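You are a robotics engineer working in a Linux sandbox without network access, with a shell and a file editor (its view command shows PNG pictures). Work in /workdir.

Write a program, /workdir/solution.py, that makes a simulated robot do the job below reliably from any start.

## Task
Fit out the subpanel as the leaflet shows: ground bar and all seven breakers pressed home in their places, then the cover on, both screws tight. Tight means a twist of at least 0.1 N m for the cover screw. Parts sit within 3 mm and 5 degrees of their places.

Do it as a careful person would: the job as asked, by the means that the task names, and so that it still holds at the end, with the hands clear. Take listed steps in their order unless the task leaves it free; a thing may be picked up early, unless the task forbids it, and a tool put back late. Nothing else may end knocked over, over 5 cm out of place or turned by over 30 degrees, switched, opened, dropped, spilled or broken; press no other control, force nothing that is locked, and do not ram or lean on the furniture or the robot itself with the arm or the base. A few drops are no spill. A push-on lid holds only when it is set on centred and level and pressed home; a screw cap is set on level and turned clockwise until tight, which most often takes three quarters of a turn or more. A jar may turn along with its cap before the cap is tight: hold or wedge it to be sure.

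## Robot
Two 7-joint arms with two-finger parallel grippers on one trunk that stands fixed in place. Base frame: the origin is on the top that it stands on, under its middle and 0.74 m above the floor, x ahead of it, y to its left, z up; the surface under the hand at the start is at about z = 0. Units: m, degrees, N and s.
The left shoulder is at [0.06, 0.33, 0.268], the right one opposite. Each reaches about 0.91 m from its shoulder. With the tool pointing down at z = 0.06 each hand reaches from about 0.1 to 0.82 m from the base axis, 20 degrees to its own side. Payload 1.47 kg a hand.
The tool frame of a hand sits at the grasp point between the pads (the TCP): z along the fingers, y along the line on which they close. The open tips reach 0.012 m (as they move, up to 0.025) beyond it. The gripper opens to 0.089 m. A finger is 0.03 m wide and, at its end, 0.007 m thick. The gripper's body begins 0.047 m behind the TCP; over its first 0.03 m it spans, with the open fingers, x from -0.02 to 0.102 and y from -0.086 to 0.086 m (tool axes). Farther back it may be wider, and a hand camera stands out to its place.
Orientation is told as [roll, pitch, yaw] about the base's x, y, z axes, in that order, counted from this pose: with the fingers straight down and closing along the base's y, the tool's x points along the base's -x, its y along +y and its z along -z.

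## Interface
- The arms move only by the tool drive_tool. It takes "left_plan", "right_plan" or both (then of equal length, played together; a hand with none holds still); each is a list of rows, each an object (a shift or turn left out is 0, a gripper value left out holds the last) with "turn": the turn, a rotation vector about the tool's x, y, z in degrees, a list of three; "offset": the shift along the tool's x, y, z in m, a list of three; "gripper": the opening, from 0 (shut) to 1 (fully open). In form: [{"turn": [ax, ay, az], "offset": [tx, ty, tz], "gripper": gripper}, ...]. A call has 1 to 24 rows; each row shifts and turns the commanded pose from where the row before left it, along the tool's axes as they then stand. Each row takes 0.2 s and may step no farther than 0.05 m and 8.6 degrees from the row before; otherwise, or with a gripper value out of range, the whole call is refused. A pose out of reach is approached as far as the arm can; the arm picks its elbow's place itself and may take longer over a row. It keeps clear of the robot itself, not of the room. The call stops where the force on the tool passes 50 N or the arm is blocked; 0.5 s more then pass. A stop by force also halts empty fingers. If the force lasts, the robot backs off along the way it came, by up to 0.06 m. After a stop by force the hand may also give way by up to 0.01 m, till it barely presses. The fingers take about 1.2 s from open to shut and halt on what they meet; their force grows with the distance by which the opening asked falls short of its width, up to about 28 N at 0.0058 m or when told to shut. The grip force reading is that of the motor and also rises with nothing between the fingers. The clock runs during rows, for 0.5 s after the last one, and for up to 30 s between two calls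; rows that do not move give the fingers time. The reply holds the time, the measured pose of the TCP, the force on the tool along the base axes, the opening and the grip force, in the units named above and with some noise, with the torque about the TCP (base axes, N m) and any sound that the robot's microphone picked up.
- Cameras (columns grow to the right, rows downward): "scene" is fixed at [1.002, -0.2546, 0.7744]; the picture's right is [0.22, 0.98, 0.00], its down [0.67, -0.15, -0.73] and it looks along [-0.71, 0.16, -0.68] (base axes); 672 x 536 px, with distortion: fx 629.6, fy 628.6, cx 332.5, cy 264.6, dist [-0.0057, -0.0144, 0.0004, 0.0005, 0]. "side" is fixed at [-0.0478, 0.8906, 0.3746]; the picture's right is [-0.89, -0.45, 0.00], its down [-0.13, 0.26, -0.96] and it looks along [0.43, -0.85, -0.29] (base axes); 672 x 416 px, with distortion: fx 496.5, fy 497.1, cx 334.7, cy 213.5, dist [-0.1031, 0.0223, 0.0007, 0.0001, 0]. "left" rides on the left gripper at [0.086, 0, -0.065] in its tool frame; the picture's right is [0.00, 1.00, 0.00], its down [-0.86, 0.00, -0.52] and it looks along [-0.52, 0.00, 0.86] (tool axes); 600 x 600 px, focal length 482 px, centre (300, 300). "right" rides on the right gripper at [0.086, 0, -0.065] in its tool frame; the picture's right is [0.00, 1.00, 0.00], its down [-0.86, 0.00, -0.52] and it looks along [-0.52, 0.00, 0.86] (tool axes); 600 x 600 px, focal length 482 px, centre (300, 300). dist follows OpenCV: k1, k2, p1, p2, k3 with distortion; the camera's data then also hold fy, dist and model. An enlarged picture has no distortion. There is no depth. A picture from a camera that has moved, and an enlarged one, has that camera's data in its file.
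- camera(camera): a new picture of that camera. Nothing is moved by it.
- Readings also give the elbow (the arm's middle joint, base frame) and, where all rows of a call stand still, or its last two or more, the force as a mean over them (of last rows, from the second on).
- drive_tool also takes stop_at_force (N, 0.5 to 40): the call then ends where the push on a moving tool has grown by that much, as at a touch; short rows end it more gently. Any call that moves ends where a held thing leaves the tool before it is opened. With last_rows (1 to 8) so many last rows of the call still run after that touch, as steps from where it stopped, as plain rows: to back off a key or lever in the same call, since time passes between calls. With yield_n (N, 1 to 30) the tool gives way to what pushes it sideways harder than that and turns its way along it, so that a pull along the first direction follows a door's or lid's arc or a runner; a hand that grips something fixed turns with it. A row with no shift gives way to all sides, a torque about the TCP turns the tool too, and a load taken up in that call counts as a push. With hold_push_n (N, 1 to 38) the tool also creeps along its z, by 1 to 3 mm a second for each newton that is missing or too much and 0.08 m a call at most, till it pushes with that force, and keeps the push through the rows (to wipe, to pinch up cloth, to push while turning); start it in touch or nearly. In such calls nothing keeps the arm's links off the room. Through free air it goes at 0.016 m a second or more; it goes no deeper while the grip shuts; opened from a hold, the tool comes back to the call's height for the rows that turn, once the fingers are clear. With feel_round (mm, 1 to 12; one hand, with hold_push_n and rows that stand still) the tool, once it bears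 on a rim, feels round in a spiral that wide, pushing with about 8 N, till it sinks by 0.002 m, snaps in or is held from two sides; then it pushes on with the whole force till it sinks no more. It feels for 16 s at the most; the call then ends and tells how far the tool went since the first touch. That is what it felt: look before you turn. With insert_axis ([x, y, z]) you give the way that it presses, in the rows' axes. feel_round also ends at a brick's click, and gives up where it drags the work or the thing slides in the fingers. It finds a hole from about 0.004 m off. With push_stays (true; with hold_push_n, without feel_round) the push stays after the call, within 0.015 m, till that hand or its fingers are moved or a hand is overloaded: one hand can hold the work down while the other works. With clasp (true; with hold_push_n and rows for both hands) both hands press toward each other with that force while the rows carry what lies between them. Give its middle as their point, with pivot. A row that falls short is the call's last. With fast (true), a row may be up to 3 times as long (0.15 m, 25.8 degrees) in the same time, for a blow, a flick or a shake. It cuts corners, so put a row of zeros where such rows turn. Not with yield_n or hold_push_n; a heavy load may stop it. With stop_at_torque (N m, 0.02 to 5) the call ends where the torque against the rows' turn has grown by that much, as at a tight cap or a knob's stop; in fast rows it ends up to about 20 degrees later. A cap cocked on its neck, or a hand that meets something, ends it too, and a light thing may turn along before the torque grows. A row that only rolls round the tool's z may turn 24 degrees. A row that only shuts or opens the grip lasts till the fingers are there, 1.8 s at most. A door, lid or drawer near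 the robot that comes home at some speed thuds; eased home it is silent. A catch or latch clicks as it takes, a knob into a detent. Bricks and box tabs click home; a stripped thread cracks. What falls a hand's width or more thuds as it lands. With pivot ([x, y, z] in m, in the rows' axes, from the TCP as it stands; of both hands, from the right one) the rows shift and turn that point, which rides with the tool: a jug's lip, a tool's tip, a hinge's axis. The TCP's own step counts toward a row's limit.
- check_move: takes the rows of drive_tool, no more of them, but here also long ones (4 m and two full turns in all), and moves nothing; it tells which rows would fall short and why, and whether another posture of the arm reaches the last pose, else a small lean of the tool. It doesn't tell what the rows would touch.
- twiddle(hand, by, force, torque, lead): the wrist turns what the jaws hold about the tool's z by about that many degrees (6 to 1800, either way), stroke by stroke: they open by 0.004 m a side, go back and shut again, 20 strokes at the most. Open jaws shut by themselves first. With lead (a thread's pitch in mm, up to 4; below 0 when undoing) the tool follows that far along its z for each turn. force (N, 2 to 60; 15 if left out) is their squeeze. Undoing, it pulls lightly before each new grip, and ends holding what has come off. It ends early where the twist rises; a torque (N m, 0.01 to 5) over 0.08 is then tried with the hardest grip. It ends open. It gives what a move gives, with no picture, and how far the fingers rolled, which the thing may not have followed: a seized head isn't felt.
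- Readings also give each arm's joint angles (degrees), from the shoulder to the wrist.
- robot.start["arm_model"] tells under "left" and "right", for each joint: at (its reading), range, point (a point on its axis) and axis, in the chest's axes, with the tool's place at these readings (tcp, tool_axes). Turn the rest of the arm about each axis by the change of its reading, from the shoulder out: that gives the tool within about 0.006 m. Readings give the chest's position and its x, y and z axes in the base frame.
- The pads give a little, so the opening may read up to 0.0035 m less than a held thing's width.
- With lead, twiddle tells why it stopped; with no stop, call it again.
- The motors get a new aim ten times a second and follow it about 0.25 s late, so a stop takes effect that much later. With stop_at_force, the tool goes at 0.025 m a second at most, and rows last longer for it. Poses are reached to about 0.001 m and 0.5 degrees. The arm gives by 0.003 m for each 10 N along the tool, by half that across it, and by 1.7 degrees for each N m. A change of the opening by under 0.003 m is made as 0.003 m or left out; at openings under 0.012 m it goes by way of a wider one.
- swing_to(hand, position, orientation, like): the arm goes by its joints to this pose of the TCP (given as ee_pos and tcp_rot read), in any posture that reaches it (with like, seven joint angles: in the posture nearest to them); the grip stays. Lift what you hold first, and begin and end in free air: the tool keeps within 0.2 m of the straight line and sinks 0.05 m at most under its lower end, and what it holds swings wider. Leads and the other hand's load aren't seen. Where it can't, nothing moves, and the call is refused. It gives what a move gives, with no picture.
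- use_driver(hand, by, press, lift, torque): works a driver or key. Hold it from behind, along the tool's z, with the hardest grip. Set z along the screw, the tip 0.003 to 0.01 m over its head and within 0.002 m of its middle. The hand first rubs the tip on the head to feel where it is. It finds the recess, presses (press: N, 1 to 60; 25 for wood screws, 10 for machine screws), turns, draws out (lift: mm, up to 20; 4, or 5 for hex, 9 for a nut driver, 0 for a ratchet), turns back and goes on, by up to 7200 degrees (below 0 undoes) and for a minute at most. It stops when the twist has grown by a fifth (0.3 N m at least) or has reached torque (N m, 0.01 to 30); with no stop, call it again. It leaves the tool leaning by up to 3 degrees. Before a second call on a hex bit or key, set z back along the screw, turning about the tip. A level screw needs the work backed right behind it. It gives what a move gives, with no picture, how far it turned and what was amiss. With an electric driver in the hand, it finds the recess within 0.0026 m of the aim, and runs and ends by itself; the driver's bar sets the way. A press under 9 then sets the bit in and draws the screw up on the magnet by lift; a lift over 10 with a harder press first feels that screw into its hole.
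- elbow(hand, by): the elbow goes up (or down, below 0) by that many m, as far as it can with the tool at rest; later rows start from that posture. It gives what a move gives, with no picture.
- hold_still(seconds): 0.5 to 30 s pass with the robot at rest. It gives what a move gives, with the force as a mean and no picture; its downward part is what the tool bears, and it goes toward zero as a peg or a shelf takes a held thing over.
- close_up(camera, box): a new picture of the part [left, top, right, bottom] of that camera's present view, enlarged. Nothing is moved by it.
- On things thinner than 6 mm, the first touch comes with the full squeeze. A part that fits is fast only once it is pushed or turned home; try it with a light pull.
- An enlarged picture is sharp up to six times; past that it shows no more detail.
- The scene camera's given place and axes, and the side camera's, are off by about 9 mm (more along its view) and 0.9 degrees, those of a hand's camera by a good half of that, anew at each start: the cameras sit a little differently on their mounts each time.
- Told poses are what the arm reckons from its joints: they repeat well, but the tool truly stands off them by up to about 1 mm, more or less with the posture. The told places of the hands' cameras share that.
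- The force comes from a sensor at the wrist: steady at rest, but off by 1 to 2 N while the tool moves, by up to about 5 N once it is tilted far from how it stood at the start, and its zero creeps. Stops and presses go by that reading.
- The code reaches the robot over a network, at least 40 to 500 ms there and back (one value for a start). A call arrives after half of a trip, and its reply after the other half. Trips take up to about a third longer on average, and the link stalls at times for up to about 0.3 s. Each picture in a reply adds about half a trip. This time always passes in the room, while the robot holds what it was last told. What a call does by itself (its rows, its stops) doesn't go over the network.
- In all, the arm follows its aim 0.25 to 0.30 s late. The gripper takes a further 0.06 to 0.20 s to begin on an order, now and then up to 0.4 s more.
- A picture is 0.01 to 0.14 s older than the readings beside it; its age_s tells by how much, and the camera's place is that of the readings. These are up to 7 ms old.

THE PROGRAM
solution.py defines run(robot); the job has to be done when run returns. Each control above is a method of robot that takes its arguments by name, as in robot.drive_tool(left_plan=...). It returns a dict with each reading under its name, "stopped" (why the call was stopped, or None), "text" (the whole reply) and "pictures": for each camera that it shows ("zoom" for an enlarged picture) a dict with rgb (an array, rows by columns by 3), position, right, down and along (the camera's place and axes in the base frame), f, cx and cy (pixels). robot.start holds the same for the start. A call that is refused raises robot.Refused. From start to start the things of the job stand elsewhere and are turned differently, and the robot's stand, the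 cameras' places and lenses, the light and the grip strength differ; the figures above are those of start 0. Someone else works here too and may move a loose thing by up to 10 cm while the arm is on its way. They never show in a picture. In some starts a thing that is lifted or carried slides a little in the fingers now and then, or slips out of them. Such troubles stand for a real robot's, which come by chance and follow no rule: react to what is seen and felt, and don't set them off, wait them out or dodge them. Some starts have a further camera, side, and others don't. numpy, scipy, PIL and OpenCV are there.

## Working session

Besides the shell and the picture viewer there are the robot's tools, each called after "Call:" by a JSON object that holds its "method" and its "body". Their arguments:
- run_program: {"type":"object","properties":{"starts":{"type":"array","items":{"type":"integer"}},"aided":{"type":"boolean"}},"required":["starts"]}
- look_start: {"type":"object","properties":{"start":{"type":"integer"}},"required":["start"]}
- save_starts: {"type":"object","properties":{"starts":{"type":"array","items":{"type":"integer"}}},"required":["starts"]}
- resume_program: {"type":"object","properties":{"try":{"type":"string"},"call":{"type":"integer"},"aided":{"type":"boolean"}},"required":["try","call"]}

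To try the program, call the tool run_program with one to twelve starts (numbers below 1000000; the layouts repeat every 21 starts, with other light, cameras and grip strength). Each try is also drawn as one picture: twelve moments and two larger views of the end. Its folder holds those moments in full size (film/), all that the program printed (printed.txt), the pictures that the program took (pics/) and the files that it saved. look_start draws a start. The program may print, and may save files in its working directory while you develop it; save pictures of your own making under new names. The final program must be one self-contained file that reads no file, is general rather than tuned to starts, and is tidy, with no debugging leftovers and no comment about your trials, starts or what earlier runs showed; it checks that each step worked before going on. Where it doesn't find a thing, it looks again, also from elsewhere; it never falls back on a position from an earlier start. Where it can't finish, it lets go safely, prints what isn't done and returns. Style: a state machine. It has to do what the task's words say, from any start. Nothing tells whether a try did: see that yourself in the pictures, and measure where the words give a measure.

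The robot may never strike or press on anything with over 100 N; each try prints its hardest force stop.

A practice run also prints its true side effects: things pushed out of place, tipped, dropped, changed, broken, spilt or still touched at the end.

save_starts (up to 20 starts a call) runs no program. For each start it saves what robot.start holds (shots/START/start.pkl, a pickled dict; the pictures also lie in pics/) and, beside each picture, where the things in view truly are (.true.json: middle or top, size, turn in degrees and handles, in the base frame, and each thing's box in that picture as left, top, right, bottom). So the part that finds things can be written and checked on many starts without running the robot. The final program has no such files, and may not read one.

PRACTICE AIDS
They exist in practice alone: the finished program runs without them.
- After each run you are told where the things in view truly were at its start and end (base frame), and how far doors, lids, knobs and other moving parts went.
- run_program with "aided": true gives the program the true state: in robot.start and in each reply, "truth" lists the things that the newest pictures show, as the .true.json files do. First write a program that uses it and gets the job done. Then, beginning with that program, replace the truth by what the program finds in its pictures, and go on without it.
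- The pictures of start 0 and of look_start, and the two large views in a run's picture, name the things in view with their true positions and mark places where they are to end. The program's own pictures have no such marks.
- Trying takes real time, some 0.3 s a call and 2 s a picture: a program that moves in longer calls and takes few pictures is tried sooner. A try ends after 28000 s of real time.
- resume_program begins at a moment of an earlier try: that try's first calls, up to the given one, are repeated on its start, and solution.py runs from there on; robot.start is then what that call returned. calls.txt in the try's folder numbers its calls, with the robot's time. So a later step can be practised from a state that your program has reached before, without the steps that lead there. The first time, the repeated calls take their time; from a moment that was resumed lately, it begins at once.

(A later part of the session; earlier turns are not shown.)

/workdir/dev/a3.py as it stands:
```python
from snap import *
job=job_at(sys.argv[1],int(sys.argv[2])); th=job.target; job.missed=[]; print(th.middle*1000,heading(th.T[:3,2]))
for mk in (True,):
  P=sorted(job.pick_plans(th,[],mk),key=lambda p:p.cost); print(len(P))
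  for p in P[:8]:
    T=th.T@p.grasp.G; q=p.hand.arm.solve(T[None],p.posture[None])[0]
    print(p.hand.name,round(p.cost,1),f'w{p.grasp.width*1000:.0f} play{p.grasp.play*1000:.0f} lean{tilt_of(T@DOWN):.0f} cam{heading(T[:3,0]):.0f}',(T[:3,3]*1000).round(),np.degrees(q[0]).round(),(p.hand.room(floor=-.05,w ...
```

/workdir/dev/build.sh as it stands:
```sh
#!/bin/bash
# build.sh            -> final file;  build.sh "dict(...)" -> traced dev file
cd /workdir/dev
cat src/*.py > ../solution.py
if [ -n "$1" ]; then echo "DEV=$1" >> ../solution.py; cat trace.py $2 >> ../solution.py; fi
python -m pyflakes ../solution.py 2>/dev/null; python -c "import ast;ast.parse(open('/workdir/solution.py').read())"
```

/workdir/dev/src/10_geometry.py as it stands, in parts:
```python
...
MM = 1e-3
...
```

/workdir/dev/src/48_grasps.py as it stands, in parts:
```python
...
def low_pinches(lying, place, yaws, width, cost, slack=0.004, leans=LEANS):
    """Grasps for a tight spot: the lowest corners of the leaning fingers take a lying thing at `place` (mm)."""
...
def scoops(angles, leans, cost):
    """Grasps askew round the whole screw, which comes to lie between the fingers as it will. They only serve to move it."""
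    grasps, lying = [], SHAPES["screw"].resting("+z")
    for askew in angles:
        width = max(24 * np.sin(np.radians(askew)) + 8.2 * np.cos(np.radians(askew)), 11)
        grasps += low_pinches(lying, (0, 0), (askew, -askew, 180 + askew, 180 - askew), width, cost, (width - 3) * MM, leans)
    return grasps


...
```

```bash
cd /workdir; grep -n "^>>\|STATE\|plan" runs/044_start108/log.txt | sed -n '/cover on the box/,/near screw tight/p' | cut -c1-170 | head -70; head -c 1500 runs/045_start0/log.txt; sed -n 1,80p dev/trace.py | cut -c1-220
```

```text
598:>> Done: cover on the box.
664:>> Done: near screw in its hole.
671:>> Setback: the left arm finds no free way.
679:>> Setback: the right arm finds no free way.
690:>> Setback: the right hand has missed the screw and closed to 0 mm.
699:>> Setback: the left arm finds no free way.
709:>> Setback: the right arm was stopped on its way: stopped in row 9 (right hand): the arm was blocked (arm near the robot's body); the commanded pose is now the measur
717:>> Setback: the right arm finds no free way.
725:>> Setback: the right arm finds no free way.
736:>> Setback: the left hand has missed the screw and closed to 0 mm.
821:>> Done: far screw in its hole.
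1025:>> Setback: the screw is tight, but it does not seem to be down.
1083:>> Done: near screw tight.
   [2] check_move left {} ['left hand would fall short: row 1, 2, 3 (row 1: joint 2, 7 at its end (1 is at the shoulder); short by 0.095 m and 48.0 degrees; no clear posture reaches the last pose from here)'] F None z 0 o None
   [3] check_move left {} ['left hand would fall short: row 1, 2, 3 (row 1: joint 2, 7 at its end (1 is at the shoulder); short by 0.208 m and 23.0 degrees; no clear posture reaches the last pose from here)'] F None z 0 o None
   [4] check_move left {} ['left hand would fall short: row 3 (row 3: joint 4 at its end (1 is at the shoulder); short by 0.09 m and 0.0 degrees; no clear posture reaches the last pose from here)'] F None z 0 o None
   [5] check_move left {} ['left hand would fall short: row 1, 2, 3 (row 1: joint 2, 7 at its end (1 is at the shoulder); short by 0.08 m and 13.0 degrees; no clear posture reaches the last pose from here)'] F None z 0 o None
   [6] check_move left {} ["left hand would fall short: row 3 (row 3: the arm would meet the robot's body; short by 0.07 m and 0.0 degrees; no clear posture reaches the last pose from here)"] F None z 0 o None
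   [7] check_move left {} ["left hand would fall short: row 3 (row 3: the arm would meet the robot's body; short by 0.077 m and 0.0 degrees; no clear posture reaches the last pose from here)"] F None z 0 o None
   [8] check_move left {} ['left hand would fall short: row 1, 2, 3 (row 1: joint 2, 7 at its end (1 is at the shoulder); short by 0.28 m and 51.0 degrees; no clear posture reaches th
# ======================= dev tracing =======================
import pickle,time,os,traceback,sys,warnings
warnings.simplefilter('ignore')
np.set_printoptions(suppress=True,linewidth=200,precision=1)
_LOG=open('log.txt','w'); _J={}; _N=[0]; _SHOTS=[]; _print=print
def pstr(T): return f"{T[:3,3]*1000} r{Rotation.from_matrix(T[:3,:3]).as_euler('xyz',degrees=True)}"
def log(*a): _print(*a,file=_LOG,flush=True)
def print(*a):
    log('>>',*a)
    if str(a[0]).startswith(('Not done','The subpanel')): _print(*a)
_call=Link.call
def call(self,control,**a):
    _N[0]+=1
    try: r=_call(self,control,**a)
    except Setback as e: _N[0]-=1; log('   REFUSED',_N[0],control,{k:np.round(v,3).tolist() if k!='hand' else v for k,v in a.items() if 'plan' not in k},str(e)[:200],self.readings['left_joint angles'],self.readings['righ
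    extra=[l for l in r['text'].split('\n') if l and not l.startswith(('left_','right_','chest','time_s','left joints','right joints','stops so far'))]
    if control not in('camera','close_up') and (extra or r.get('stopped')):
        h=a.get('hand') or ('left' if 'left_plan' in a else 'right')
        log(f'   [{_N[0]}]',control,h,{k:v for k,v in a.items() if 'plan' not in k and k not in('hand','position','orientation','like')},extra,'F',r.get(h+'_wrist_force'),'z',r.get(h+'_ee_pos',[0]*3)[2],'o',r.get(h+'_ope
    if 'truth' in r and control=='camera' and DEV.get('truth'): log('   TRUTH',[(t['name'][-6:],t['centre'],t['yaw'],t.get('tilt')) for t in r['truth'] if any(k in t['name'] for k in DEV['truth'])])
    if 'truth' in r and control=='camera': _J.setdefault('all',[]).extend(dict(t,call=_N[0]) for t in r['truth'])
    return r
Link.call=call
_look=Hand.look
def look(self,*a,**k):
    s=_look(self,*a,**k); s.no=len(_SHOTS); s.call=_N[0]
    _SHOTS.append(dict(call=_N[0],f=s.focal,cx=s.centre[0],cy=s.centre[1],tool=s.tool,opening=self.opening,robot=(s.robot.axes,s.robot.centre,s.robot.half),hand=self.name,mount=self.mount.copy(),zoom=bool(a))); return s
Hand.look=look
_fit=fit; _FITS=[]
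def fit(shape,T,shots,*a,**k):
    T2,sh=_fit(shape,T,shots,*a,**k); who=sys._getframe(1).f_code.co_name
    if who=='best_fit': who=sys._getframe(2).f_code.co_name
    if who=='<listcomp>' and sys._getframe(3).f_code.co_name=='confirm': who='refresh'
    if who not in('panel_as_seen','<listcomp>','<genexpr>','calibrate','search','find_breakers'):
        kind=next((n for n,s in SHAPES.items() if s is shape),'panel+'); m=shape.middle
        log(f'   fit {who} {kind} pic{shots[0].call} share {sh:.2f} d{(apply(T2,m)-apply(T,m))*1000} a{angle_between(T,T2):.1f}')
        _FITS.append((shots[0].call,kind,T,T2,who))
    return T2,sh
_cheapest=cheapest
def cheapest(plans,what):
    p=_cheapest(plans,what)
    if what.startswith('pick'): log(f'   plan {what} {p.hand.name} cost {p.cost:.1f} w{p.grasp.width*1000:.0f}+{p.grasp.play*1000:.0f} G {pstr(p.grasp.G)} q{np.degrees(p.posture).round()}')
    return p
_cal=calibrate
def calibrate(hand,*a,**k):
    P,sh=_cal(hand,*a,**k); log('   calib',hand.name,pstr(P),round(sh,2),pstr(inverse(CAMERA_MOUNT)@hand.mount)); return P,sh
def _wrap(cls,name,text):
    f=getattr(cls,name)
    def g(self,*a,**k):
        r=f(self,*a,**k); log('  ',name,text(self,r,*a)); return r
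    setattr(cls,name,g)
_wrap(Worker,'feel',lambda s,r,*a:f"{s.name} left {(a[0]-s.tool)[:3,3]*1000} a{angle_between(a[0],s.tool):.1f} F{s.reading('wrist_force')}")
_wrap(Hand,'line',lambda s,r,*a:f"{s.name} left {(a[0]-s.tool)[:3,3]*1000} a{angle_between(a[0],s.tool):.1f}")
_wrap(Worker,'press',lambda s,r,*a:f"{s.link.snaps} z{s.tool[2,3]*1000:.1f} F{s.reading('wrist_force')}")
_wrap(Worker,'close_on',lambda s,r,t,g:f"{s.name} {t.kind} {s.opening*1000:.1f}/{g.width*1000:.1f} at {s.tool[:3,3]*1000} lean {tilt_of(s.tool@DOWN):.0f} G {pstr(g.G)} F{s.reading('wrist_force')}")
_wrap(Worker,'locate_load',lambda s,r,*a:'UNSEEN' if r is None else f"{s.name} by {a[0].hand.name} d{(apply(inverse(s.tool)@r,s.load.shape.middle)-apply(inverse(s.grasp.G),s.load.shape.middle))*1000} a{angle_between(r,s.
_wrap(Job,'take_stock',lambda s,r,k,*a:f"{k} {[(t.middle*1000).round().tolist()+[round(float(t.trust),1)] for t in s.world.all_of(k)]}")
_wrap(Job,'drive_screw',lambda s,r,*a:f"{r} h {(s.seating.hand.held-s.bore)[:3,3]*1000} q7 {np.degrees(s.seating.hand.q[6]):.0f} F{s.seating.hand.reading('wrist_force')} M{s.seating.hand.reading('torque').tolist()}")
_wrap(Job,'sound',lambda s,r,*a:f"load in tool {pstr(inverse(s.seating.hand.grasp.G))}")
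_wrap(Job,'height_of_screw',lambda s,r,*a:f"{r}")
def _rating(H,T): return [round(float(x),2) for x in H.support(T)]
_climb=Hunt.climb
def climb(self,*a): self.last=_climb(self,*a); return self.last
Hunt.climb=climb
_wrap(Hunt,'polish',lambda s,r,*a:f"{s.kind} pics{[x.call for x in s.shots]} {'NONE' if r is None else 'ok'} {_rating(s,s.last if r is None else r)} at {apply(s.last,s.shape.middle)*1000} tilt {tilt_of(s.last):.0f}"+(_FI
_sw=Hand.swing
def swing(self,q):
    _sw(self,q)
    if np.abs(self.q-q).max()>.45: log('   swing off',self.name,np.degrees(q).round(),np.degrees(self.q-q).round())
Hand.swing=swing
_he=hole_error
def hole_error(T,s):
    r=_he(T,s); log('   hole_error',(apply(T,HOLES)-apply(s,HOLES))[:,:2].ravel()*1000); return r
def _snapshot(job):
    return dict(todo=[next((i for i,t in enumerate(STEPS) if t is s),None) if s.holds is None else (s.seat,tuple(s.holds.final[0])) for s in job.steps],
      panel=job.world.panel and (job.world.panel.T,job.world.panel.shape.boxes,job.world.panel.shape.marks),leaflet=job.world.leaflet and job.world.leaflet.T,
      loose=[(t.kind,t.T,t.trust,t is job.target) for t in job.world.loose],fitters=[h.name for h in job.fitters],seating=job.seating and (job.seating.hand.name,job.seating.grasp and tuple(job.seating.grasp),job.seating.
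      target=job.target and (job.target.kind,job.target.T,job.target.trust),clutter=job.clutter,mistaken=job.mistaken,readings={k:v for k,v in job.hands[0].link.readings.items() if k not in('pictures','truth')},
      hands=[(h.mount,h.load and (h.load.kind,h.load.T,h.load.trust),h.grasp and tuple(h.grasp),h.holding_at,h.way_out,None) for h in job.hands])
```

```bash
cd /workdir; sed -n 664,790p runs/044_start108/log.txt | grep -v "^   line\|^   fit" | cut -c1-260 | head -90
```

```text
>> Done: near screw in its hole.
choose call 606 t 1228 cpu 113
examine call 606 t 1228 cpu 114
   swing off left [106. -70. -30. 105.  11.  35.  12.] [-69.  36.   0.  -6.  78.  46. -34.]
   polish screw pics[610, 615, 622] ok [1.03, 0.6, 3.0] at [21.5 77.8  5.2] tilt 83
pick call 623 t 1273 cpu 129
   swing off left [128. -69.  30. 131.   5.  47. -64.] [-80. 116. 144.  -7. -79.  48.  53.]
>> Setback: the left arm finds no free way.
recover call 625 t 1288 cpu 139
choose call 625 t 1288 cpu 139
examine call 625 t 1288 cpu 140
   REFUSED 627 swing_to {'hand': 'left', 'position': [-0.066, 0.253, 0.239], 'orientation': [-11.17, 29.815, 174.587], 'like': [82.988, -71.285, 51.378, 145.733, 20.559, 111.141, 100.597]} swing_to was refused: it found no way there; nothing moved [65.1, -12.9
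   [628] check_move left {} ['every row is in reach'] F None z 0 o None
   polish screw pics[635, 639, 645] ok [1.16, 0.6, 3.0] at [21.5 77.9  4.5] tilt 81
pick call 646 t 1361 cpu 162
>> Setback: the right arm finds no free way.
recover call 650 t 1379 cpu 170
choose call 650 t 1379 cpu 170
examine call 650 t 1379 cpu 170
   polish screw pics[654, 660, 665] ok [1.15, 0.62, 3.0] at [21.6 78.   5. ] tilt 81
pick call 666 t 1415 cpu 176
   polish screw pics[674] ok [0.98, 0.7, 1.0] at [21.5 77.8  4.3] tilt 81
   feel right left [ 0.3  0.5 -0.1] a0.5 F[ 0.8  0.2 -0.1]
>> Setback: the right hand has missed the screw and closed to 0 mm.
recover call 679 t 1452 cpu 179
choose call 681 t 1455 cpu 179
examine call 681 t 1455 cpu 179
   polish screw pics[684, 691, 698] ok [1.24, 0.6, 3.0] at [ 9.7 81.6  4.8] tilt 82
pick call 699 t 1493 cpu 190
   swing off left [140. -68.  18. 133.  -4.  80. -60.] [-80. 128. 153.  -7. -49.  43.  58.]
>> Setback: the left arm finds no free way.
recover call 701 t 1508 cpu 200
choose call 701 t 1508 cpu 200
examine call 701 t 1508 cpu 201
   swing off right [ 63. -52. -14. 116.  -3.  31.  73.] [  69.   12.   -4.  -42.  112. -103. -144.]
   REFUSED 717 swing_to {'hand': 'right', 'position': [-0.084, 0.135, 0.132], 'orientation': [-0.0, 46.05, 150.0], 'like': [146.795, 49.452, -42.192, 78.477, 0.621, 97.424, 135.773]} swing_to was refused: it found no way there; nothing moved [-40.7, -29.3, -1.
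   [718] check_move right {} ['every row is in reach'] F None z 0 o None
   REFUSED 722 swing_to {'hand': 'right', 'position': [-0.046, 0.114, 0.09], 'orientation': [-0.0, 46.05, 150.0], 'like': [149.02, 46.46, -42.948, 92.577, -0.222, 86.643, 136.405]} swing_to was refused: it found no way there; nothing moved [-40.7, -29.3, -1.4,
   [723] check_move right {} ['every row is in reach'] F None z 0 o None
   [724] drive_tool right {'stop_at_force': 20.0} ["stopped in row 9 (right hand): the arm was blocked (arm near the robot's body); the commanded pose is now the measured one"] F [1.5, -0.5, -1.8] z 0.1134 o 0.0888
>> Setback: the right arm was stopped on its way: stopped in row 9 (right hand): the arm was blocked (arm near the robot's body); the commanded pose is now the measured one.
recover call 724 t 1615 cpu 230
choose call 724 t 1615 cpu 230
examine call 724 t 1615 cpu 231
   REFUSED 724 swing_to {'hand': 'right', 'position': [-0.35, 0.055, 0.201], 'orientation': [-2.414, 8.978, -134.293], 'like': [149.392, 17.844, -10.639, 99.813, -6.711, 60.93, 96.61]} swing_to was refused: it found no way there; nothing moved [-40.7, -29.3, -
   [725] check_move right {} ['every row is in reach'] F None z 0 o None
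   polish screw pics[733, 739, 744] ok [1.21, 0.63, 3.0] at [ 9.8 81.9  5. ] tilt 82
pick call 745 t 1675 cpu 243
>> Setback: the right arm finds no free way.
recover call 749 t 1694 cpu 254
choose call 749 t 1694 cpu 254
examine call 749 t 1694 cpu 255
   swing off left [  3. -58.  15. 113.  21.  97.  14.] [  85.   35.  -27.  -27.  136. -191. -132.]
   swing off left [ 107.  -52.    6.  110.   96.  -38. -102.] [ -84.    3.  -12.    0. -184.  -10.  219.]
   polish screw pics[753, 759, 768] ok [1.04, 0.53, 3.0] at [ 9.9 81.7  4.5] tilt 80
pick call 769 t 1767 cpu 276
>> Setback: the right arm finds no free way.
recover call 774 t 1792 cpu 290
choose call 774 t 1792 cpu 290
examine call 774 t 1792 cpu 291
   polish screw pics[778, 784, 790] ok [1.2, 0.66, 3.0] at [ 9.7 81.4  4.7] tilt 83
pick call 791 t 1836 cpu 298
   polish screw pics[795] ok [1.07, 0.69, 1.0] at [ 9.3 80.4  4.3] tilt 81
   feel left left [ 0.2  0.1 -0. ] a0.0 F[ 0.   0.1 -0.2]
   [798] drive_tool left {} ['stopped in row 1 (left hand): the force on the tool passed its limit at 50 N (the readings are from after the stop); the commanded pose is now the measured one'] F [0.1, 0.2, 4.9] z 0.0326 o 0.0
>> Setback: the left hand has missed the screw and closed to 0 mm.
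recover call 799 t 1859 cpu 300
choose call 800 t 1861 cpu 300
examine call 800 t 1861 cpu 301
   polish screw pics[803, 810] ok [0.67, 0.6, 2.0] at [ 4.8 79.7  5.1] tilt 82
pick call 811 t 1921 cpu 345
   polish screw pics[816] ok [0.73, 0.68, 1.0] at [ 5.  79.4  4.2] tilt 81
   feel left left [-0.1  0.6  0.6] a0.2 F[ 0.   0.  -0.2]
   close_on left screw 4.3/5.2 at [ 0.7 91.  25.2] lean 0 G [-23.4   0.    2.3] r[180.   81.3 180. ] F[-0.1 -0.1  0.1]
regrip call 821 t 1949 cpu 348
   locate_load left by left d[ 0. -0. -0.] a0.0 trust 0.0
set_down call 822 t 1949 cpu 348
   feel left left [-0.  -0.2 -0.5] a0.3 F[ 0.   0.  -0.1]
   [827] drive_tool left {'stop_at_force': 2.0} ["stopped in row 6 (left hand): the force on the tool changed by as much as was asked; the commanded pose now lies on the row's line, as far along as the tool got"] F [0.2, -0.2, -0.1] z 0.0252 o 0.0043
   feel left left [-0.1 -0.  -0.3] a0.2 F[ 0.2 -0.2 -0.1]
choose call 829 t 1967 cpu 349
examine call 829 t 1967 cpu 351
   polish screw pics[834, 837, 839] ok [1.19, 0.65, 3.0] at [230.6 230.7   4.3] tilt 83
pick call 840 t 1990 cpu 356
   polish screw pics[844] ok [1.32, 0.73, 1.0] at [231.  231.7   4.3] tilt 81
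   feel right left [ 0.4  0.4 -0.1] a0.3 F[ 0.6 -0.4 -0.4]
   close_on right screw 10.9/10.5 at [216.1 239.4  28.7] lean 10 G [-21.6   0.   32. ] r[ 0.  88.7  0. ] F[ 0.5 -0.4 -0.4]
regrip call 848 t 2014 cpu 358
   locate_load right by right d[0.6 0.5 0.5] a0.0 trust 0.0
   locate_load right by right d[-0.  -0.2  0. ] a0.0 trust 0.0
```

```bash
cd /workdir/dev; cat ed.py; cat > e24.py <<'E'
from ed import *
E
python - <<'E'
import re
p='/workdir/dev/src/48_grasps.py'; s=open(p).read()
a="""    for askew in angles:
        width = max(24 * np.sin(np.radians(askew)) + 8.2 * np.cos(np.radians(askew)), 11)
        grasps += low_pinches(lying, (0, 0), (askew, -askew, 180 + askew, 180 - askew), width, cost, (width - 3) * MM, leans)
"""
b="""    for askew, lean in itertools.product(angles, leans):
        width = max(24 * np.sin(np.radians(askew)) + 8.2 * np.cos(np.radians(askew)), 11)
        yaws = (askew, -askew, 180 + askew, 180 - askew)
        grasps += low_pinches(lying, (0, 0), yaws, width, cost + lean[0] / 6, (width - 3) * MM, [lean])
"""
assert a in s; open(p,'w').write(s.replace(a,b))
E
python a3.py 044_start108 623; ./build.sh "dict(setbacks=12)"; cp -r src src_bak_run046
```

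```text
import glob
def sub(a,b,count=1):
    """replace text in whichever source part holds it"""
    hits=[f for f in sorted(glob.glob('/workdir/dev/src/*.py'))+['/workdir/dev/trace.py'] if a in open(f).read()]
    assert hits,('not found',a[:70])
    n=sum(open(f).read().count(a) for f in hits); assert count is None or n==count,(n,a[:70])
    for f in hits: s=open(f).read(); open(f,'w').write(s.replace(a,b))
def block(start,end,new):
    """replace from start up to (not including) end"""
    hits=[f for f in sorted(glob.glob('/workdir/dev/src/*.py')) if start in open(f).read()]; assert len(hits)==1,(hits,start)
    s=open(hits[0]).read(); assert s.count(start)==1,start; i=s.index(start); j=s.index(end,i+len(start)) if end else len(s); open(hits[0],'w').write(s[:i]+new+s[j:])
[21.5  77.81  4.25] -66.41542604790921
54
right 13.8 w19 play14 lean8 cam84 [22. 85. 28.] [ 39.  28.  55. 131. -32.  45.  34.] 8.0 [11.]
right 14.4 w23 play14 lean8 cam69 [24. 85. 28.] [ 38.  28.  55. 132. -29.  43.  46.] 5.0 [16.]
right 14.4 w23 play14 lean13 cam69 [23. 82. 29.] [ 37.  31.  56. 128. -27.  49.  44.] 8.0 [26.]
right 14.6 w19 play14 lean13 cam84 [22. 82. 29.] [ 39.  32.  56. 127. -30.  52.  33.] 9.0 [20.]
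left 14.7 w16 play14 lean8 cam94 [21. 85. 28.] [ 135.  -23.  -54.  175.  -61.   21. -126.] 9.0 [30.]
left 14.7 w16 play14 lean4 cam94 [21. 85. 27.] [ 136.  -21.  -51.  174.  -47.   23. -136.] 2.0 [27.]
left 14.9 w19 play14 lean8 cam84 [22. 85. 28.] [ 133.  -23.  -53.  176.  -58.   19. -140.] 8.0 [28.]
left 14.9 w12 play14 lean8 cam104 [20. 85. 28.] [ 137.  -23.  -53.  175.  -61.   22. -114.] 6.0 [33.]
```

Call:
{"method": "run_program", "body": {"starts": [128,130,132,135,138,143,144,146]}}

```text
start 128: the program ran to its end; ended at 2426 s after 1091 calls; force stops 0; side effects: none; picture: runs/046_start128/film.png
truly, at the start (base frame, m): steel cover middle [0.366, 0.033, 0.011], turned -176.0 degrees; red double breaker middle [0.46, 0.496, 0.027], turned -4.0 degrees; yellow breaker middle [0.32, 0.617, 0.013], turned -105.0 degrees; yellow breaker middle [0.47, 0.61, 0.013], turned 109.0 degrees; blue breaker middle [0.341, 0.736, 0.013], turned -164.0 degrees; green breaker middle [0.601, 0.626, 0.013], turned -147.0 degrees; yellow breaker middle [0.181, 0.699, 0.013], turned 102.0 degrees; blue breaker middle [0.025, 0.502, 0.013], turned 139.0 degrees; ground bar middle [0.459, 0.736, 0.006], turned -64.0 degrees; cover screw middle [0.526, 0.674, 0.004], turned 19.0 degrees; cover screw middle [0.138, 0.437, 0.004], turned 122.0 degrees; red handwheel middle [0.38, -0.137, 0.01], turned -90.0 degrees; blue handwheel middle [0.45, -0.137, 0.01], turned -90.0 degrees; blue handwheel middle [0.31, -0.137, 0.01], turned -90.0 degrees; screw block middle [0.208, 0.468, 0.007], turned -90.0 degrees; red handwheel middle [0.24, -0.137, 0.01], turned -90.0 degrees
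truly, at the end (base frame, m): steel cover middle [0.345, 0.34, 0.069], turned -90.0 degrees; red double breaker middle [0.345, 0.424, 0.047], turned -90.0 degrees; yellow breaker middle [0.345, 0.382, 0.047], turned -90.0 degrees; yellow breaker middle [0.345, 0.354, 0.047], turned -90.0 degrees; blue breaker middle [0.345, 0.326, 0.047], turned -90.0 degrees; green breaker middle [0.345, 0.298, 0.047], turned -90.0 degrees; yellow breaker middle [0.345, 0.27, 0.047], turned -90.0 degrees; blue breaker middle [0.345, 0.242, 0.047], turned -90.0 degrees; ground bar middle [0.283, 0.34, 0.038], turned 90.0 degrees; cover screw middle [0.276, 0.465, 0.052], turned -150.0 degrees; cover screw middle [0.413, 0.216, 0.052], turned -67.0 degrees; water manifold middle [0.331, -0.54, 0.039], turned -90.0 degrees; screw block middle [0.208, 0.468, 0.007], turned -90.0 degrees; manifold leaflet middle [0.614, -0.54, 0.133], turned -90.0 degrees; valve cartridge middle [0.315, -0.282, 0.028], turned -90.0 degrees; valve cartridge middle [0.255, -0.282, 0.028], turned -90.0 degrees
The subpanel is fitted out.

start 130: the program ran to its end; ended at 2107 s after 1169 calls; force stops 0; side effects: none; picture: runs/046_start130/film.png
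truly, at the start (base frame, m): steel cover middle [0.319, 0.102, 0.011], turned -5.0 degrees; red double breaker middle [0.24, 0.816, 0.027], turned -3.0 degrees; yellow breaker middle [0.073, 0.653, 0.013], turned 24.0 degrees; yellow breaker middle [0.357, 0.824, 0.013], turned -28.0 degrees; blue breaker middle [0.109, 0.819, 0.013], turned -48.0 degrees; green breaker middle [0.479, 0.477, 0.013], turned 45.0 degrees; yellow breaker middle [0.231, 0.7, 0.013], turned 39.0 degrees; blue breaker middle [0.342, 0.657, 0.035], turned 100.0 degrees; ground bar middle [0.527, 0.742, 0.006], turned 61.0 degrees; cover screw middle [0.417, 0.723, 0.004], turned 139.0 degrees; cover screw middle [0.475, 0.602, 0.004], turned 1.0 degrees; blue handwheel middle [0.45, -0.037, 0.01], turned -90.0 degrees; red handwheel middle [0.38, -0.037, 0.01], turned -90.0 degrees; bonnet nut middle [0.45, -0.107, 0.008], turned -90.0 degrees; blue handwheel middle [0.31, -0.037, 0.01], turned -90.0 degrees; bonnet nut middle [0.38, -0.107, 0.008], turned -90.0 degrees
truly, at the end (base frame, m): steel cover middle [0.345, 0.439, 0.069], turned -90.0 degrees; red double breaker middle [0.345, 0.524, 0.047], turned -90.0 degrees; yellow breaker middle [0.345, 0.37, 0.047], turned -90.0 degrees; yellow breaker middle [0.345, 0.482, 0.047], turned -90.0 degrees; blue breaker middle [0.345, 0.342, 0.047], turned -90.0 degrees; green breaker middle [0.345, 0.398, 0.047], turned -90.0 degrees; yellow breaker middle [0.345, 0.454, 0.047], turned -90.0 degrees; blue breaker middle [0.345, 0.426, 0.047], turned -90.0 degrees; ground bar middle [0.283, 0.44, 0.038], turned 90.0 degrees; cover screw middle [0.413, 0.316, 0.052], turned -50.0 degrees; cover screw middle [0.276, 0.565, 0.052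], turned 5.0 degrees; water manifold middle [0.331, -0.44, 0.039], turned -90.0 degrees; screw block middle [0.208, 0.568, 0.007], turned -90.0 degrees; subpanel screwdriver middle [0.173, 0.347, 0.015], turned -100.0 degrees; manifold leaflet middle [0.614, -0.44, 0.133], turned -90.0 degrees; subpanel leaflet middle [0.624, 0.44, 0.133], turned -90.0 degrees
The subpanel is fitted out.

start 132: the program ran to its end; ended at 3000 s after 1551 calls; force stops 0; side effects: none; picture: runs/046_start132/film.png
truly, at the start (base frame, m): steel cover middle [0.279, 0.019, 0.011], turned -167.0 degrees; red double breaker middle [0.586, 0.646, 0.027], turned -150.0 degrees; yellow breaker middle [0.113, 0.536, 0.013], turned 59.0 degrees; yellow breaker middle [0.531, 0.732, 0.013], turned 12.0 degrees; blue breaker middle [0.414, 0.569, 0.013], turned 114.0 degrees; green breaker middle [0.357, 0.759, 0.013], turned 5.0 degrees; yellow breaker middle [0.244, 0.777, 0.013], turned 36.0 degrees; blue breaker middle [0.228, 0.639, 0.013], turned 11.0 degrees; ground bar middle [0.366, 0.658, 0.006], turned -9.0 degrees; cover screw middle [0.311, 0.523, 0.004], turned -9.0 degrees; cover screw middle [0.157, 0.623, 0.004], turned -152.0 degrees; blue handwheel middle [0.45, -0.137, 0.01], turned -90.0 degrees; red handwheel middle [0.38, -0.137, 0.01], turned -90.0 degrees; blue handwheel middle [0.31, -0.137, 0.01], turned -90.0 degrees; subpanel leaflet middle [0.613, 0.34, 0.133], turned -89.0 degrees; bonnet nut middle [0.45, -0.207, 0.008], turned -90.0 degrees
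truly, at the end (base frame, m): steel cover middle [0.344, 0.341, 0.069], turned -90.0 degrees; red double breaker middle [0.345, 0.424, 0.047], turned -90.0 degrees; yellow breaker middle [0.345, 0.27, 0.047], turned -90.0 degrees; yellow breaker middle [0.345, 0.354, 0.047], turned -89.0 degrees; blue breaker middle [0.345, 0.242, 0.047], turned -90.0 degrees; green breaker middle [0.345, 0.298, 0.047], turned -90.0 degrees; yellow breaker middle [0.345, 0.382, 0.047], turned -90.0 degrees; blue breaker middle [0.345, 0.326, 0.047], turned -90.0 degrees; ground bar middle [0.283, 0.34, 0.038], turned -90.0 degrees; cover screw middle [0.413, 0.216, 0.052], turned 112.0 degrees; cover screw middle [0.277, 0.464, 0.052], turned 7.0 degrees; water manifold middle [0.331, -0.54, 0.039], turned -90.0 degrees; screw block middle [0.208, 0.463, 0.007], turned -90.0 degrees; manifold leaflet middle [0.614, -0.54, 0.133], turned -90.0 degrees; valve cartridge middle [0.315, -0.282, 0.028], turned -90.0 degrees; valve cartridge middle [0.255, -0.282, 0.028], turned -90.0 degrees
The subpanel is fitted out.

start 135: the program ran to its end; ended at 2085 s after 1145 calls; force stops 0; side effects: none; picture: runs/046_start135/film.png
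truly, at the start (base frame, m): steel cover middle [0.213, 0.016, 0.011], turned -170.0 degrees; red double breaker middle [0.416, 0.694, 0.027], turned 58.0 degrees; yellow breaker middle [0.142, 0.579, 0.013], turned 127.0 degrees; yellow breaker middle [0.473, 0.539, 0.013], turned 91.0 degrees; blue breaker middle [0.117, 0.446, 0.013], turned -48.0 degrees; green breaker middle [0.291, 0.674, 0.013], turned -80.0 degrees; yellow breaker middle [0.146, 0.694, 0.013], turned 170.0 degrees; blue breaker middle [0.347, 0.533, 0.013], turned -1.0 degrees; ground bar middle [0.219, 0.772, 0.006], turned 171.0 degrees; cover screw middle [0.138, 0.207, 0.004], turned 135.0 degrees; cover screw middle [0.455, 0.446, 0.004], turned 1.0 degrees; blue handwheel middle [0.45, -0.137, 0.01], turned -90.0 degrees; subpanel leaflet middle [0.603, 0.256, 0.133], turned -89.0 degrees; red handwheel middle [0.38, -0.137, 0.01], turned -90.0 degrees; rubber mallet middle [0.81, -0.12, 0.169], turned 90.0 degrees; blue handwheel middle [0.31, -0.137, 0.01], turned -90.0 degrees
truly, at the end (base frame, m): steel cover middle [0.345, 0.34, 0.069], turned -90.0 degrees; red double breaker middle [0.345, 0.424, 0.047], turned -90.0 degrees; yellow breaker middle [0.345, 0.27, 0.047], turned -90.0 degrees; yellow breaker middle [0.345, 0.382, 0.047], turned -90.0 degrees; blue breaker middle [0.345, 0.242, 0.047], turned -90.0 degrees; green breaker middle [0.345, 0.298, 0.047], turned -90.0 degrees; yellow breaker middle [0.345, 0.354, 0.047], turned -90.0 degrees; blue breaker middle [0.345, 0.326, 0.047], turned -90.0 degrees; ground bar middle [0.283, 0.34, 0.038], turned -90.0 degrees; cover screw middle [0.276, 0.464, 0.052], turned -157.0 degrees; cover screw middle [0.413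, 0.216, 0.052], turned -86.0 degrees; water manifold middle [0.331, -0.54, 0.039], turned -90.0 degrees; screw block middle [0.208, 0.468, 0.007], turned -90.0 degrees; manifold leaflet middle [0.614, -0.54, 0.133], turned -90.0 degrees; valve cartridge middle [0.315, -0.282, 0.028], turned -90.0 degrees; valve cartridge middle [0.255, -0.282, 0.028], turned -90.0 degrees
The subpanel is fitted out.

start 138: the program ran to its end; ended at 2227 s after 1059 calls; force stops 0; side effects: none; picture: runs/046_start138/film.png
truly, at the start (base frame, m): steel cover middle [0.268, -0.355, 0.011], turned 178.0 degrees; red double breaker middle [0.464, 0.145, 0.027], turned 125.0 degrees; yellow breaker middle [0.34, 0.335, 0.013], turned 165.0 degrees; yellow breaker middle [0.612, 0.24, 0.013], turned 56.0 degrees; blue breaker middle [0.305, 0.196, 0.013], turned -178.0 degrees; green breaker middle [0.091, 0.153, 0.013], turned 172.0 degrees; yellow breaker middle [0.199, 0.288, 0.013], turned -177.0 degrees; blue breaker middle [0.549, 0.365, 0.013], turned -15.0 degrees; ground bar middle [0.462, 0.29, 0.008], turned -96.0 degrees; cover screw middle [0.487, 0.044, 0.004], turned -177.0 degrees; cover screw middle [0.349, 0.133, 0.004], turned 113.0 degrees; subpanel leaflet middle [0.624, -0.06, 0.133], turned -90.0 degrees; subpanel screwdriver middle [0.164, -0.135, 0.015], turned -107.0 degrees; screw block middle [0.208, 0.068, 0.007], turned -90.0 degrees
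truly, at the end (base frame, m): steel cover middle [0.345, -0.059, 0.069], turned -90.0 degrees; red double breaker middle [0.345, 0.024, 0.047], turned -90.0 degrees; yellow breaker middle [0.345, -0.046, 0.047], turned -90.0 degrees; yellow breaker middle [0.345, -0.018, 0.047], turned -90.0 degrees; blue breaker middle [0.345, -0.158, 0.047], turned -90.0 degrees; green breaker middle [0.345, -0.102, 0.047], turned -90.0 degrees; yellow breaker middle [0.345, -0.13, 0.047], turned -90.0 degrees; blue breaker middle [0.345, -0.074, 0.047], turned -90.0 degrees; ground bar middle [0.283, -0.06, 0.038], turned -90.0 degrees; cover screw middle [0.276, 0.065, 0.052], turned -82.0 degrees; cover screw middle [0.414, -0.185, 0.052], turned 101.0 degrees; blue handwheel middle [0.31, -0.537, 0.01], turned -90.0 degrees; red handwheel middle [0.24, -0.537, 0.01], turned -90.0 degrees; red handwheel middle [0.38, -0.537, 0.01], turned -90.0 degrees; bonnet nut middle [0.31, -0.607, 0.008], turned -90.0 degrees; bonnet nut middle [0.24, -0.607, 0.008], turned -90.0 degrees
The subpanel is fitted out.

start 143: the program ran to its end; ended at 2480 s after 1161 calls; force stops 0; side effects: none; picture: runs/046_start143/film.png
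truly, at the start (base frame, m): steel cover middle [0.339, 0.119, 0.011], turned 171.0 degrees; red double breaker middle [0.509, 0.697, 0.027], turned -174.0 degrees; yellow breaker middle [0.132, 0.768, 0.013], turned -12.0 degrees; yellow breaker middle [0.367, 0.792, 0.013], turned 59.0 degrees; blue breaker middle [0.339, 0.673, 0.013], turned 168.0 degrees; green breaker middle [0.247, 0.83, 0.013], turned 32.0 degrees; yellow breaker middle [0.233, 0.686, 0.013], turned 38.0 degrees; blue breaker middle [0.446, 0.602, 0.013], turned -80.0 degrees; ground bar middle [0.545, 0.824, 0.006], turned 116.0 degrees; cover screw middle [0.236, 0.611, 0.004], turned 115.0 degrees; cover screw middle [0.062, 0.636, 0.004], turned 104.0 degrees; red handwheel middle [0.38, -0.037, 0.01], turned -90.0 degrees; blue handwheel middle [0.45, -0.037, 0.01], turned -90.0 degrees; blue handwheel middle [0.31, -0.037, 0.01], turned -90.0 degrees; bonnet nut middle [0.38, -0.107, 0.008], turned -90.0 degrees; bonnet nut middle [0.45, -0.107, 0.008], turned -90.0 degrees
truly, at the end (base frame, m): steel cover middle [0.345, 0.44, 0.069], turned -90.0 degrees; red double breaker middle [0.345, 0.524, 0.047], turned -90.0 degrees; yellow breaker middle [0.345, 0.482, 0.047], turned -90.0 degrees; yellow breaker middle [0.345, 0.37, 0.047], turned -90.0 degrees; blue breaker middle [0.345, 0.426, 0.047], turned -90.0 degrees; green breaker middle [0.345, 0.398, 0.047], turned -90.0 degrees; yellow breaker middle [0.345, 0.454, 0.047], turned -90.0 degrees; blue breaker middle [0.345, 0.342, 0.047], turned -90.0 degrees; ground bar middle [0.283, 0.44, 0.038], turned 90.0 degrees; cover screw middle [0.413, 0.316, 0.052], turned -100.0 degrees; cover screw middle [0.276, 0.565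, 0.052], turned 28.0 degrees; water manifold middle [0.331, -0.44, 0.039], turned -90.0 degrees; screw block middle [0.208, 0.568, 0.007], turned -90.0 degrees; subpanel screwdriver middle [0.149, 0.451, 0.015], turned -94.0 degrees; gauge block middle [0.315, -0.79, 0.008], turned -90.0 degrees; manifold leaflet middle [0.614, -0.44, 0.133], turned -90.0 degrees
The subpanel is fitted out.

start 144: the program ran to its end; ended at 2096 s after 1021 calls; force stops 0; side effects: none; picture: runs/046_start144/film.png
truly, at the start (base frame, m): steel cover middle [0.252, 0.115, 0.011], turned 9.0 degrees; red double breaker middle [0.48, 0.821, 0.027], turned -67.0 degrees; yellow breaker middle [0.316, 0.842, 0.013], turned 173.0 degrees; yellow breaker middle [0.449, 0.676, 0.013], turned 79.0 degrees; blue breaker middle [0.133, 0.732, 0.013], turned 23.0 degrees; green breaker middle [0.275, 0.718, 0.013], turned 139.0 degrees; yellow breaker middle [0.198, 0.859, 0.013], turned -40.0 degrees; blue breaker middle [0.464, 0.539, 0.013], turned 4.0 degrees; ground bar middle [0.319, 0.614, 0.006], turned 25.0 degrees; cover screw middle [0.194, 0.652, 0.004], turned -29.0 degrees; cover screw middle [0.146, 0.57, 0.004], turned 28.0 degrees; blue handwheel middle [0.45, -0.037, 0.01], turned -90.0 degrees; red handwheel middle [0.38, -0.037, 0.01], turned -90.0 degrees; blue handwheel middle [0.31, -0.037, 0.01], turned -90.0 degrees; bonnet nut middle [0.45, -0.107, 0.008], turned -90.0 degrees; bonnet nut middle [0.38, -0.107, 0.008], turned -90.0 degrees
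truly, at the end (base frame, m): steel cover middle [0.345, 0.439, 0.069], turned -90.0 degrees; red double breaker middle [0.345, 0.524, 0.047], turned -90.0 degrees; yellow breaker middle [0.345, 0.37, 0.047], turned -90.0 degrees; yellow breaker middle [0.345, 0.482, 0.047], turned -90.0 degrees; blue breaker middle [0.345, 0.426, 0.047], turned -90.0 degrees; green breaker middle [0.345, 0.398, 0.047], turned -90.0 degrees; yellow breaker middle [0.345, 0.454, 0.047], turned -90.0 degrees; blue breaker middle [0.345, 0.342, 0.047], turned -90.0 degrees; ground bar middle [0.283, 0.44, 0.038], turned 90.0 degrees; cover screw middle [0.276, 0.565, 0.052], turned -174.0 degrees; cover screw middle [0.413, 0.316, 0.052], turned 122.0 degrees; water manifold middle [0.331, -0.44, 0.039], turned -90.0 degrees; screw block middle [0.208, 0.568, 0.007], turned -90.0 degrees; subpanel screwdriver middle [0.179, 0.396, 0.015], turned -112.0 degrees; manifold leaflet middle [0.614, -0.44, 0.133], turned -90.0 degrees; subpanel leaflet middle [0.624, 0.44, 0.133], turned -90.0 degrees
The subpanel is fitted out.

start 146: the program ran to its end; ended at 1698 s after 931 calls; force stops 0; side effects: none; picture: runs/046_start146/film.png
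truly, at the start (base frame, m): steel cover middle [0.305, -0.048, 0.011], turned 177.0 degrees; red double breaker middle [0.282, 0.65, 0.027], turned -79.0 degrees; yellow breaker middle [0.309, 0.552, 0.013], turned 1.0 degrees; yellow breaker middle [0.473, 0.417, 0.013], turned -107.0 degrees; blue breaker middle [0.322, 0.422, 0.013], turned 7.0 degrees; green breaker middle [0.402, 0.529, 0.013], turned -81.0 degrees; yellow breaker middle [0.372, 0.647, 0.013], turned -102.0 degrees; blue breaker middle [0.108, 0.544, 0.013], turned -47.0 degrees; ground bar middle [0.542, 0.648, 0.006], turned -29.0 degrees; cover screw middle [0.212, 0.538, 0.004], turned 83.0 degrees; cover screw middle [0.241, 0.489, 0.004], turned 159.0 degrees; subpanel leaflet middle [0.624, 0.24, 0.133], turned -90.0 degrees; rubber mallet middle [0.81, -0.22, 0.169], turned 90.0 degrees; blue handwheel middle [0.45, -0.237, 0.01], turned -90.0 degrees; red handwheel middle [0.38, -0.237, 0.01], turned -90.0 degrees; blue handwheel middle [0.31, -0.237, 0.01], turned -90.0 degrees
truly, at the end (base frame, m): steel cover middle [0.345, 0.24, 0.069], turned -90.0 degrees; red double breaker middle [0.345, 0.324, 0.047], turned -90.0 degrees; yellow breaker middle [0.345, 0.254, 0.047], turned -90.0 degrees; yellow breaker middle [0.345, 0.17, 0.047], turned -90.0 degrees; blue breaker middle [0.345, 0.226, 0.047], turned -89.0 degrees; green breaker middle [0.345, 0.198, 0.047], turned -90.0 degrees; yellow breaker middle [0.345, 0.282, 0.047], turned -90.0 degrees; blue breaker middle [0.345, 0.142, 0.047], turned -90.0 degrees; ground bar middle [0.283, 0.24, 0.038], turned 90.0 degrees; cover screw middle [0.276, 0.365, 0.052], turned 163.0 degrees; cover screw middle [0.414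, 0.116, 0.052], turned -62.0 degrees; water manifold middle [0.331, -0.64, 0.039], turned -90.0 degrees; valve cartridge middle [0.315, -0.382, 0.028], turned -90.0 degrees; valve cartridge middle [0.255, -0.382, 0.028], turned -90.0 degrees; valve cartridge middle [0.375, -0.382, 0.028], turned -90.0 degrees; cartridge block middle [0.345, -0.382, 0.007], turned -90.0 degrees
The subpanel is fitted out.
```

```bash
cd /workdir; for n in 128 130 132 135 138 143 144 146; do echo "== $n"; grep "^>>" runs/046_start$n/log.txt | sed 's/^>> //; s/Setback: //; s/^Done: \(.\{3\}\).*\./[\1]/' | cut -c1-90 | uniq -c | sed 's/^ *1 //; s/^ *//' | tr '\n' ' '; echo; grep "drive_screw stopped\|drive_screw True" runs/046_start$n/log.txt | sed 's/.*h \[/[/' | cut -c1-120; tail -1 runs/046_start$n/log.txt | cut -c1-100; grep "^finish" runs/046_start$n/log.txt; done
```

```text
== 128
[gro] the red breaker does not lie as it did. [red] 2 [yel] [blu] [gre] the left arm was stopped on its way: stopped (left hand): the held thing left the tool; th [yel] [blu] [cov] [nea] [far] [nea] the screw does not go down. [far] there is no room to set the screwdriver down. [scr] The subpanel is fitted out. 
[ 0.8  0.1 -0.1] q7 73 F[ 0.5 -1.5 -0.1] M[0.22, 0.09, -0.01]
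[ 0.5  1.3 -0.4] q7 68 F[ 0.6 -1.3 -0.8] M[0.18, 0.12, -0.01]
[0.5 0.4 0.7] q7 -136 F[ 1.3 -1.2  0.7] M[0.19, 0.15, -0.02]
[0.9 0.4 0.6] q7 -140 F[ 1.4 -0.7  0.1] M[0.15, 0.21, -0.02]
>> The subpanel is fitted out.
finish call 1084 t 2416 cpu 209
== 130
[gro] [red] 2 [yel] [blu] [gre] [yel] [blu] the cover does not go in. [cov] [nea] the screw is not where it was seen. [far] [nea] 2 the screw does not go down. the screw is tight, but it does not seem to be down. [far] [scr] The subpanel is fitted out. 
[-3.2 -2.1 -0.9] q7 -112 F[0.  0.4 0. ] M[0.0, 0.08, 0.01]
[-3.  -1.6 -0.8] q7 -113 F[-0.2  0.3  0.3] M[-0.02, 0.06, 0.01]
[ 1.2 -1.5  4.5] q7 46 F[0.  0.2 0.5] M[0.01, 0.01, 0.0]
[ 1.1 -1.2  4.5] q7 41 F[0.1 0.2 0.5] M[-0.05, 0.01, 0.0]
[1.4 0.5 0.9] q7 131 F[ 0.3 -0.6  0.3] M[-0.03, -0.03, 0.01]
[1.8 0.2 0.8] q7 125 F[-0.3  0.   0.5] M[0.0, -0.01, 0.0]
>> The subpanel is fitted out.
finish call 1166 t 2099 cpu 303
== 132
[gro] [red] 2 [yel] [blu] [gre] [yel] [blu] [cov] the screw does not go in. [nea] the screw is not where it was seen. [far] 7 there is no room to set the screwdriver down. the screw does not go down. [nea] there is no room to set the screwdriver down. the screw does not go down. [far] [scr] The subpanel is fitted out. 
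[ 1.   0.3 -0.1] q7 57 F[ 0.3 -0.1  0.8] M[-0.01, 0.09, 0.0]
[ 1.2 -0.1 -0.1] q7 53 F[0.4 0.  1. ] M[0.03, 0.08, 0.0]
[ 1.5 -2.3 -0.2] q7 -138 F[ 0.6 -0.6  1. ] M[0.03, 0.1, 0.01]
[ 2.2 -2.  -0.2] q7 -143 F[ 0.9 -0.9  0.6] M[0.11, 0.05, 0.02]
>> The subpanel is fitted out.
finish call 1538 t 2995 cpu 645
== 135
[gro] [red] 2 [yel] [blu] [gre] [yel] [blu] [cov] [nea] [far] 2 the left arm finds no free way. the screw does not go down. [nea] [far] [scr] The subpanel is fitted out. 
[0.4 1.6 0.7] q7 54 F[ 0.3  0.9 -0.8] M[-0.14, 0.04, -0.01]
[0.5 1.7 0.7] q7 52 F[ 0.3  0.9 -0.3] M[-0.19, 0.04, -0.02]
[ 0.4 -1.  -0.5] q7 100 F[ 0.7  0.8 -0.8] M[-0.17, 0.13, -0.02]
[ 0.7 -0.9 -0.5] q7 96 F[ 0.6  1.  -0.8] M[-0.18, 0.13, -0.01]
>> The subpanel is fitted out.
finish call 1129 t 2078 cpu 336
== 138
[gro] [red] 2 [yel] [blu] [gre] [yel] [blu] 3 there is no room to set the cover down. the right arm was stopped on its way: stopped (right hand): the held thing left the tool;  [cov] [nea] [far] 2 the screw does not go down. [nea] 2 the screw does not go down. [far] [scr] The subpanel is fitted out. 
[-0.5  0.1  0.7] q7 143 F[ 0.3  0.  -0.1] M[-0.02, 0.09, 0.01]
[-0.5  0.2  0.9] q7 145 F[0.1 0.1 0.2] M[-0.02, 0.05, 0.01]
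[ 2.8 -0.4  0.8] q7 10 F[ 0.1 -0.2  0. ] M[0.01, 0.0, 0.01]
[ 2.6 -0.5  0.9] q7 14 F[0.1 0.  0.2] M[-0.04, 0.0, 0.01]
>> The subpanel is fitted out.
finish call 1056 t 2220 cpu 235
== 143
[gro] [red] 2 [yel] [blu] [gre] 2 the yellow breaker is not where it was seen. [yel] [blu] [cov] [nea] [far] the screw is tight, but it does not seem to be down. [nea] the screw does not go down. [far] [scr] The subpanel is fitted out. 
[ 1.5  1.3 -2.3] q7 78 F[-0.8 -0.2 -0.9] M[0.08, -0.11, 0.0]
[ 1.9  2.2 -2. ] q7 72 F[-0.8 -0.5 -0.5] M[0.06, -0.13, 0.02]
[1.6 1.3 0.6] q7 69 F[-0.9 -0.8 -0.3] M[0.11, -0.13, 0.01]
[1.6 1.  0.4] q7 63 F[-0.8  0.1 -0.8] M[-0.02, -0.14, 0.0]
[ 1.8 -1.1 -0.3] q7 73 F[-0.2  0.4 -0.6] M[-0.05, -0.09, 0.0]
[ 1.9 -1.  -0.5] q7 69 F[-0.7 -0.4 -0.5] M[0.04, -0.12, 0.0]
>> The subpanel is fitted out.
finish call 1158 t 2472 cpu 423
== 144
[gro] [red] [yel] the left hand was stopped: stopped in row 3 (left hand): the held thing left the tool; the [yel] [blu] [gre] [yel] [blu] [cov] [nea] [far] [nea] [far] [scr] The subpanel is fitted out. 
[-1.3  0.3 -0.2] q7 -119 F[1.  0.3 0.5] M[-0.05, 0.22, -0.02]
[-0.8  2.2 -0.1] q7 -123 F[0.9 0.4 0.3] M[-0.04, 0.15, -0.02]
[-0.2  0.7 -0.2] q7 -143 F[1.3 0.8 0.4] M[-0.08, 0.22, -0.03]
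[ 0.4  0.8 -0.1] q7 -145 F[1.  0.7 0. ] M[-0.1, 0.19, -0.02]
>> The subpanel is fitted out.
finish call 1018 t 2086 cpu 235
== 146
[gro] [red] 2 [yel] [blu] [gre] [yel] [blu] [cov] [nea] [far] [nea] the screw is tight, but it does not seem to be down. [far] [scr] The subpanel is fitted out. 
[ 0.9  0.6 -0.1] q7 39 F[-0.1 -0.2  0.9] M[0.0, -0.01, 0.0]
[ 1.3  1.2 -0.1] q7 35 F[-0.3 -0.3  0.5] M[0.04, -0.01, 0.0]
[ 1.1  0.  -3.9] q7 63 F[-0.2 -0.5  0.5] M[0.09, -0.08, -0.01]
[ 0.9 -0.2 -3.9] q7 61 F[ 0.3 -0.2  0.1] M[0.0, 0.02, 0.0]
[-0.2  0.1  0.8] q7 58 F[-0.4 -0.1  0.6] M[0.09, -0.06, 0.01]
[0.  0.4 1. ] q7 53 F[-0.3 -0.4  0.3] M[0.09, -0.02, 0.03]
>> The subpanel is fitted out.
finish call 922 t 1692 cpu 187
```

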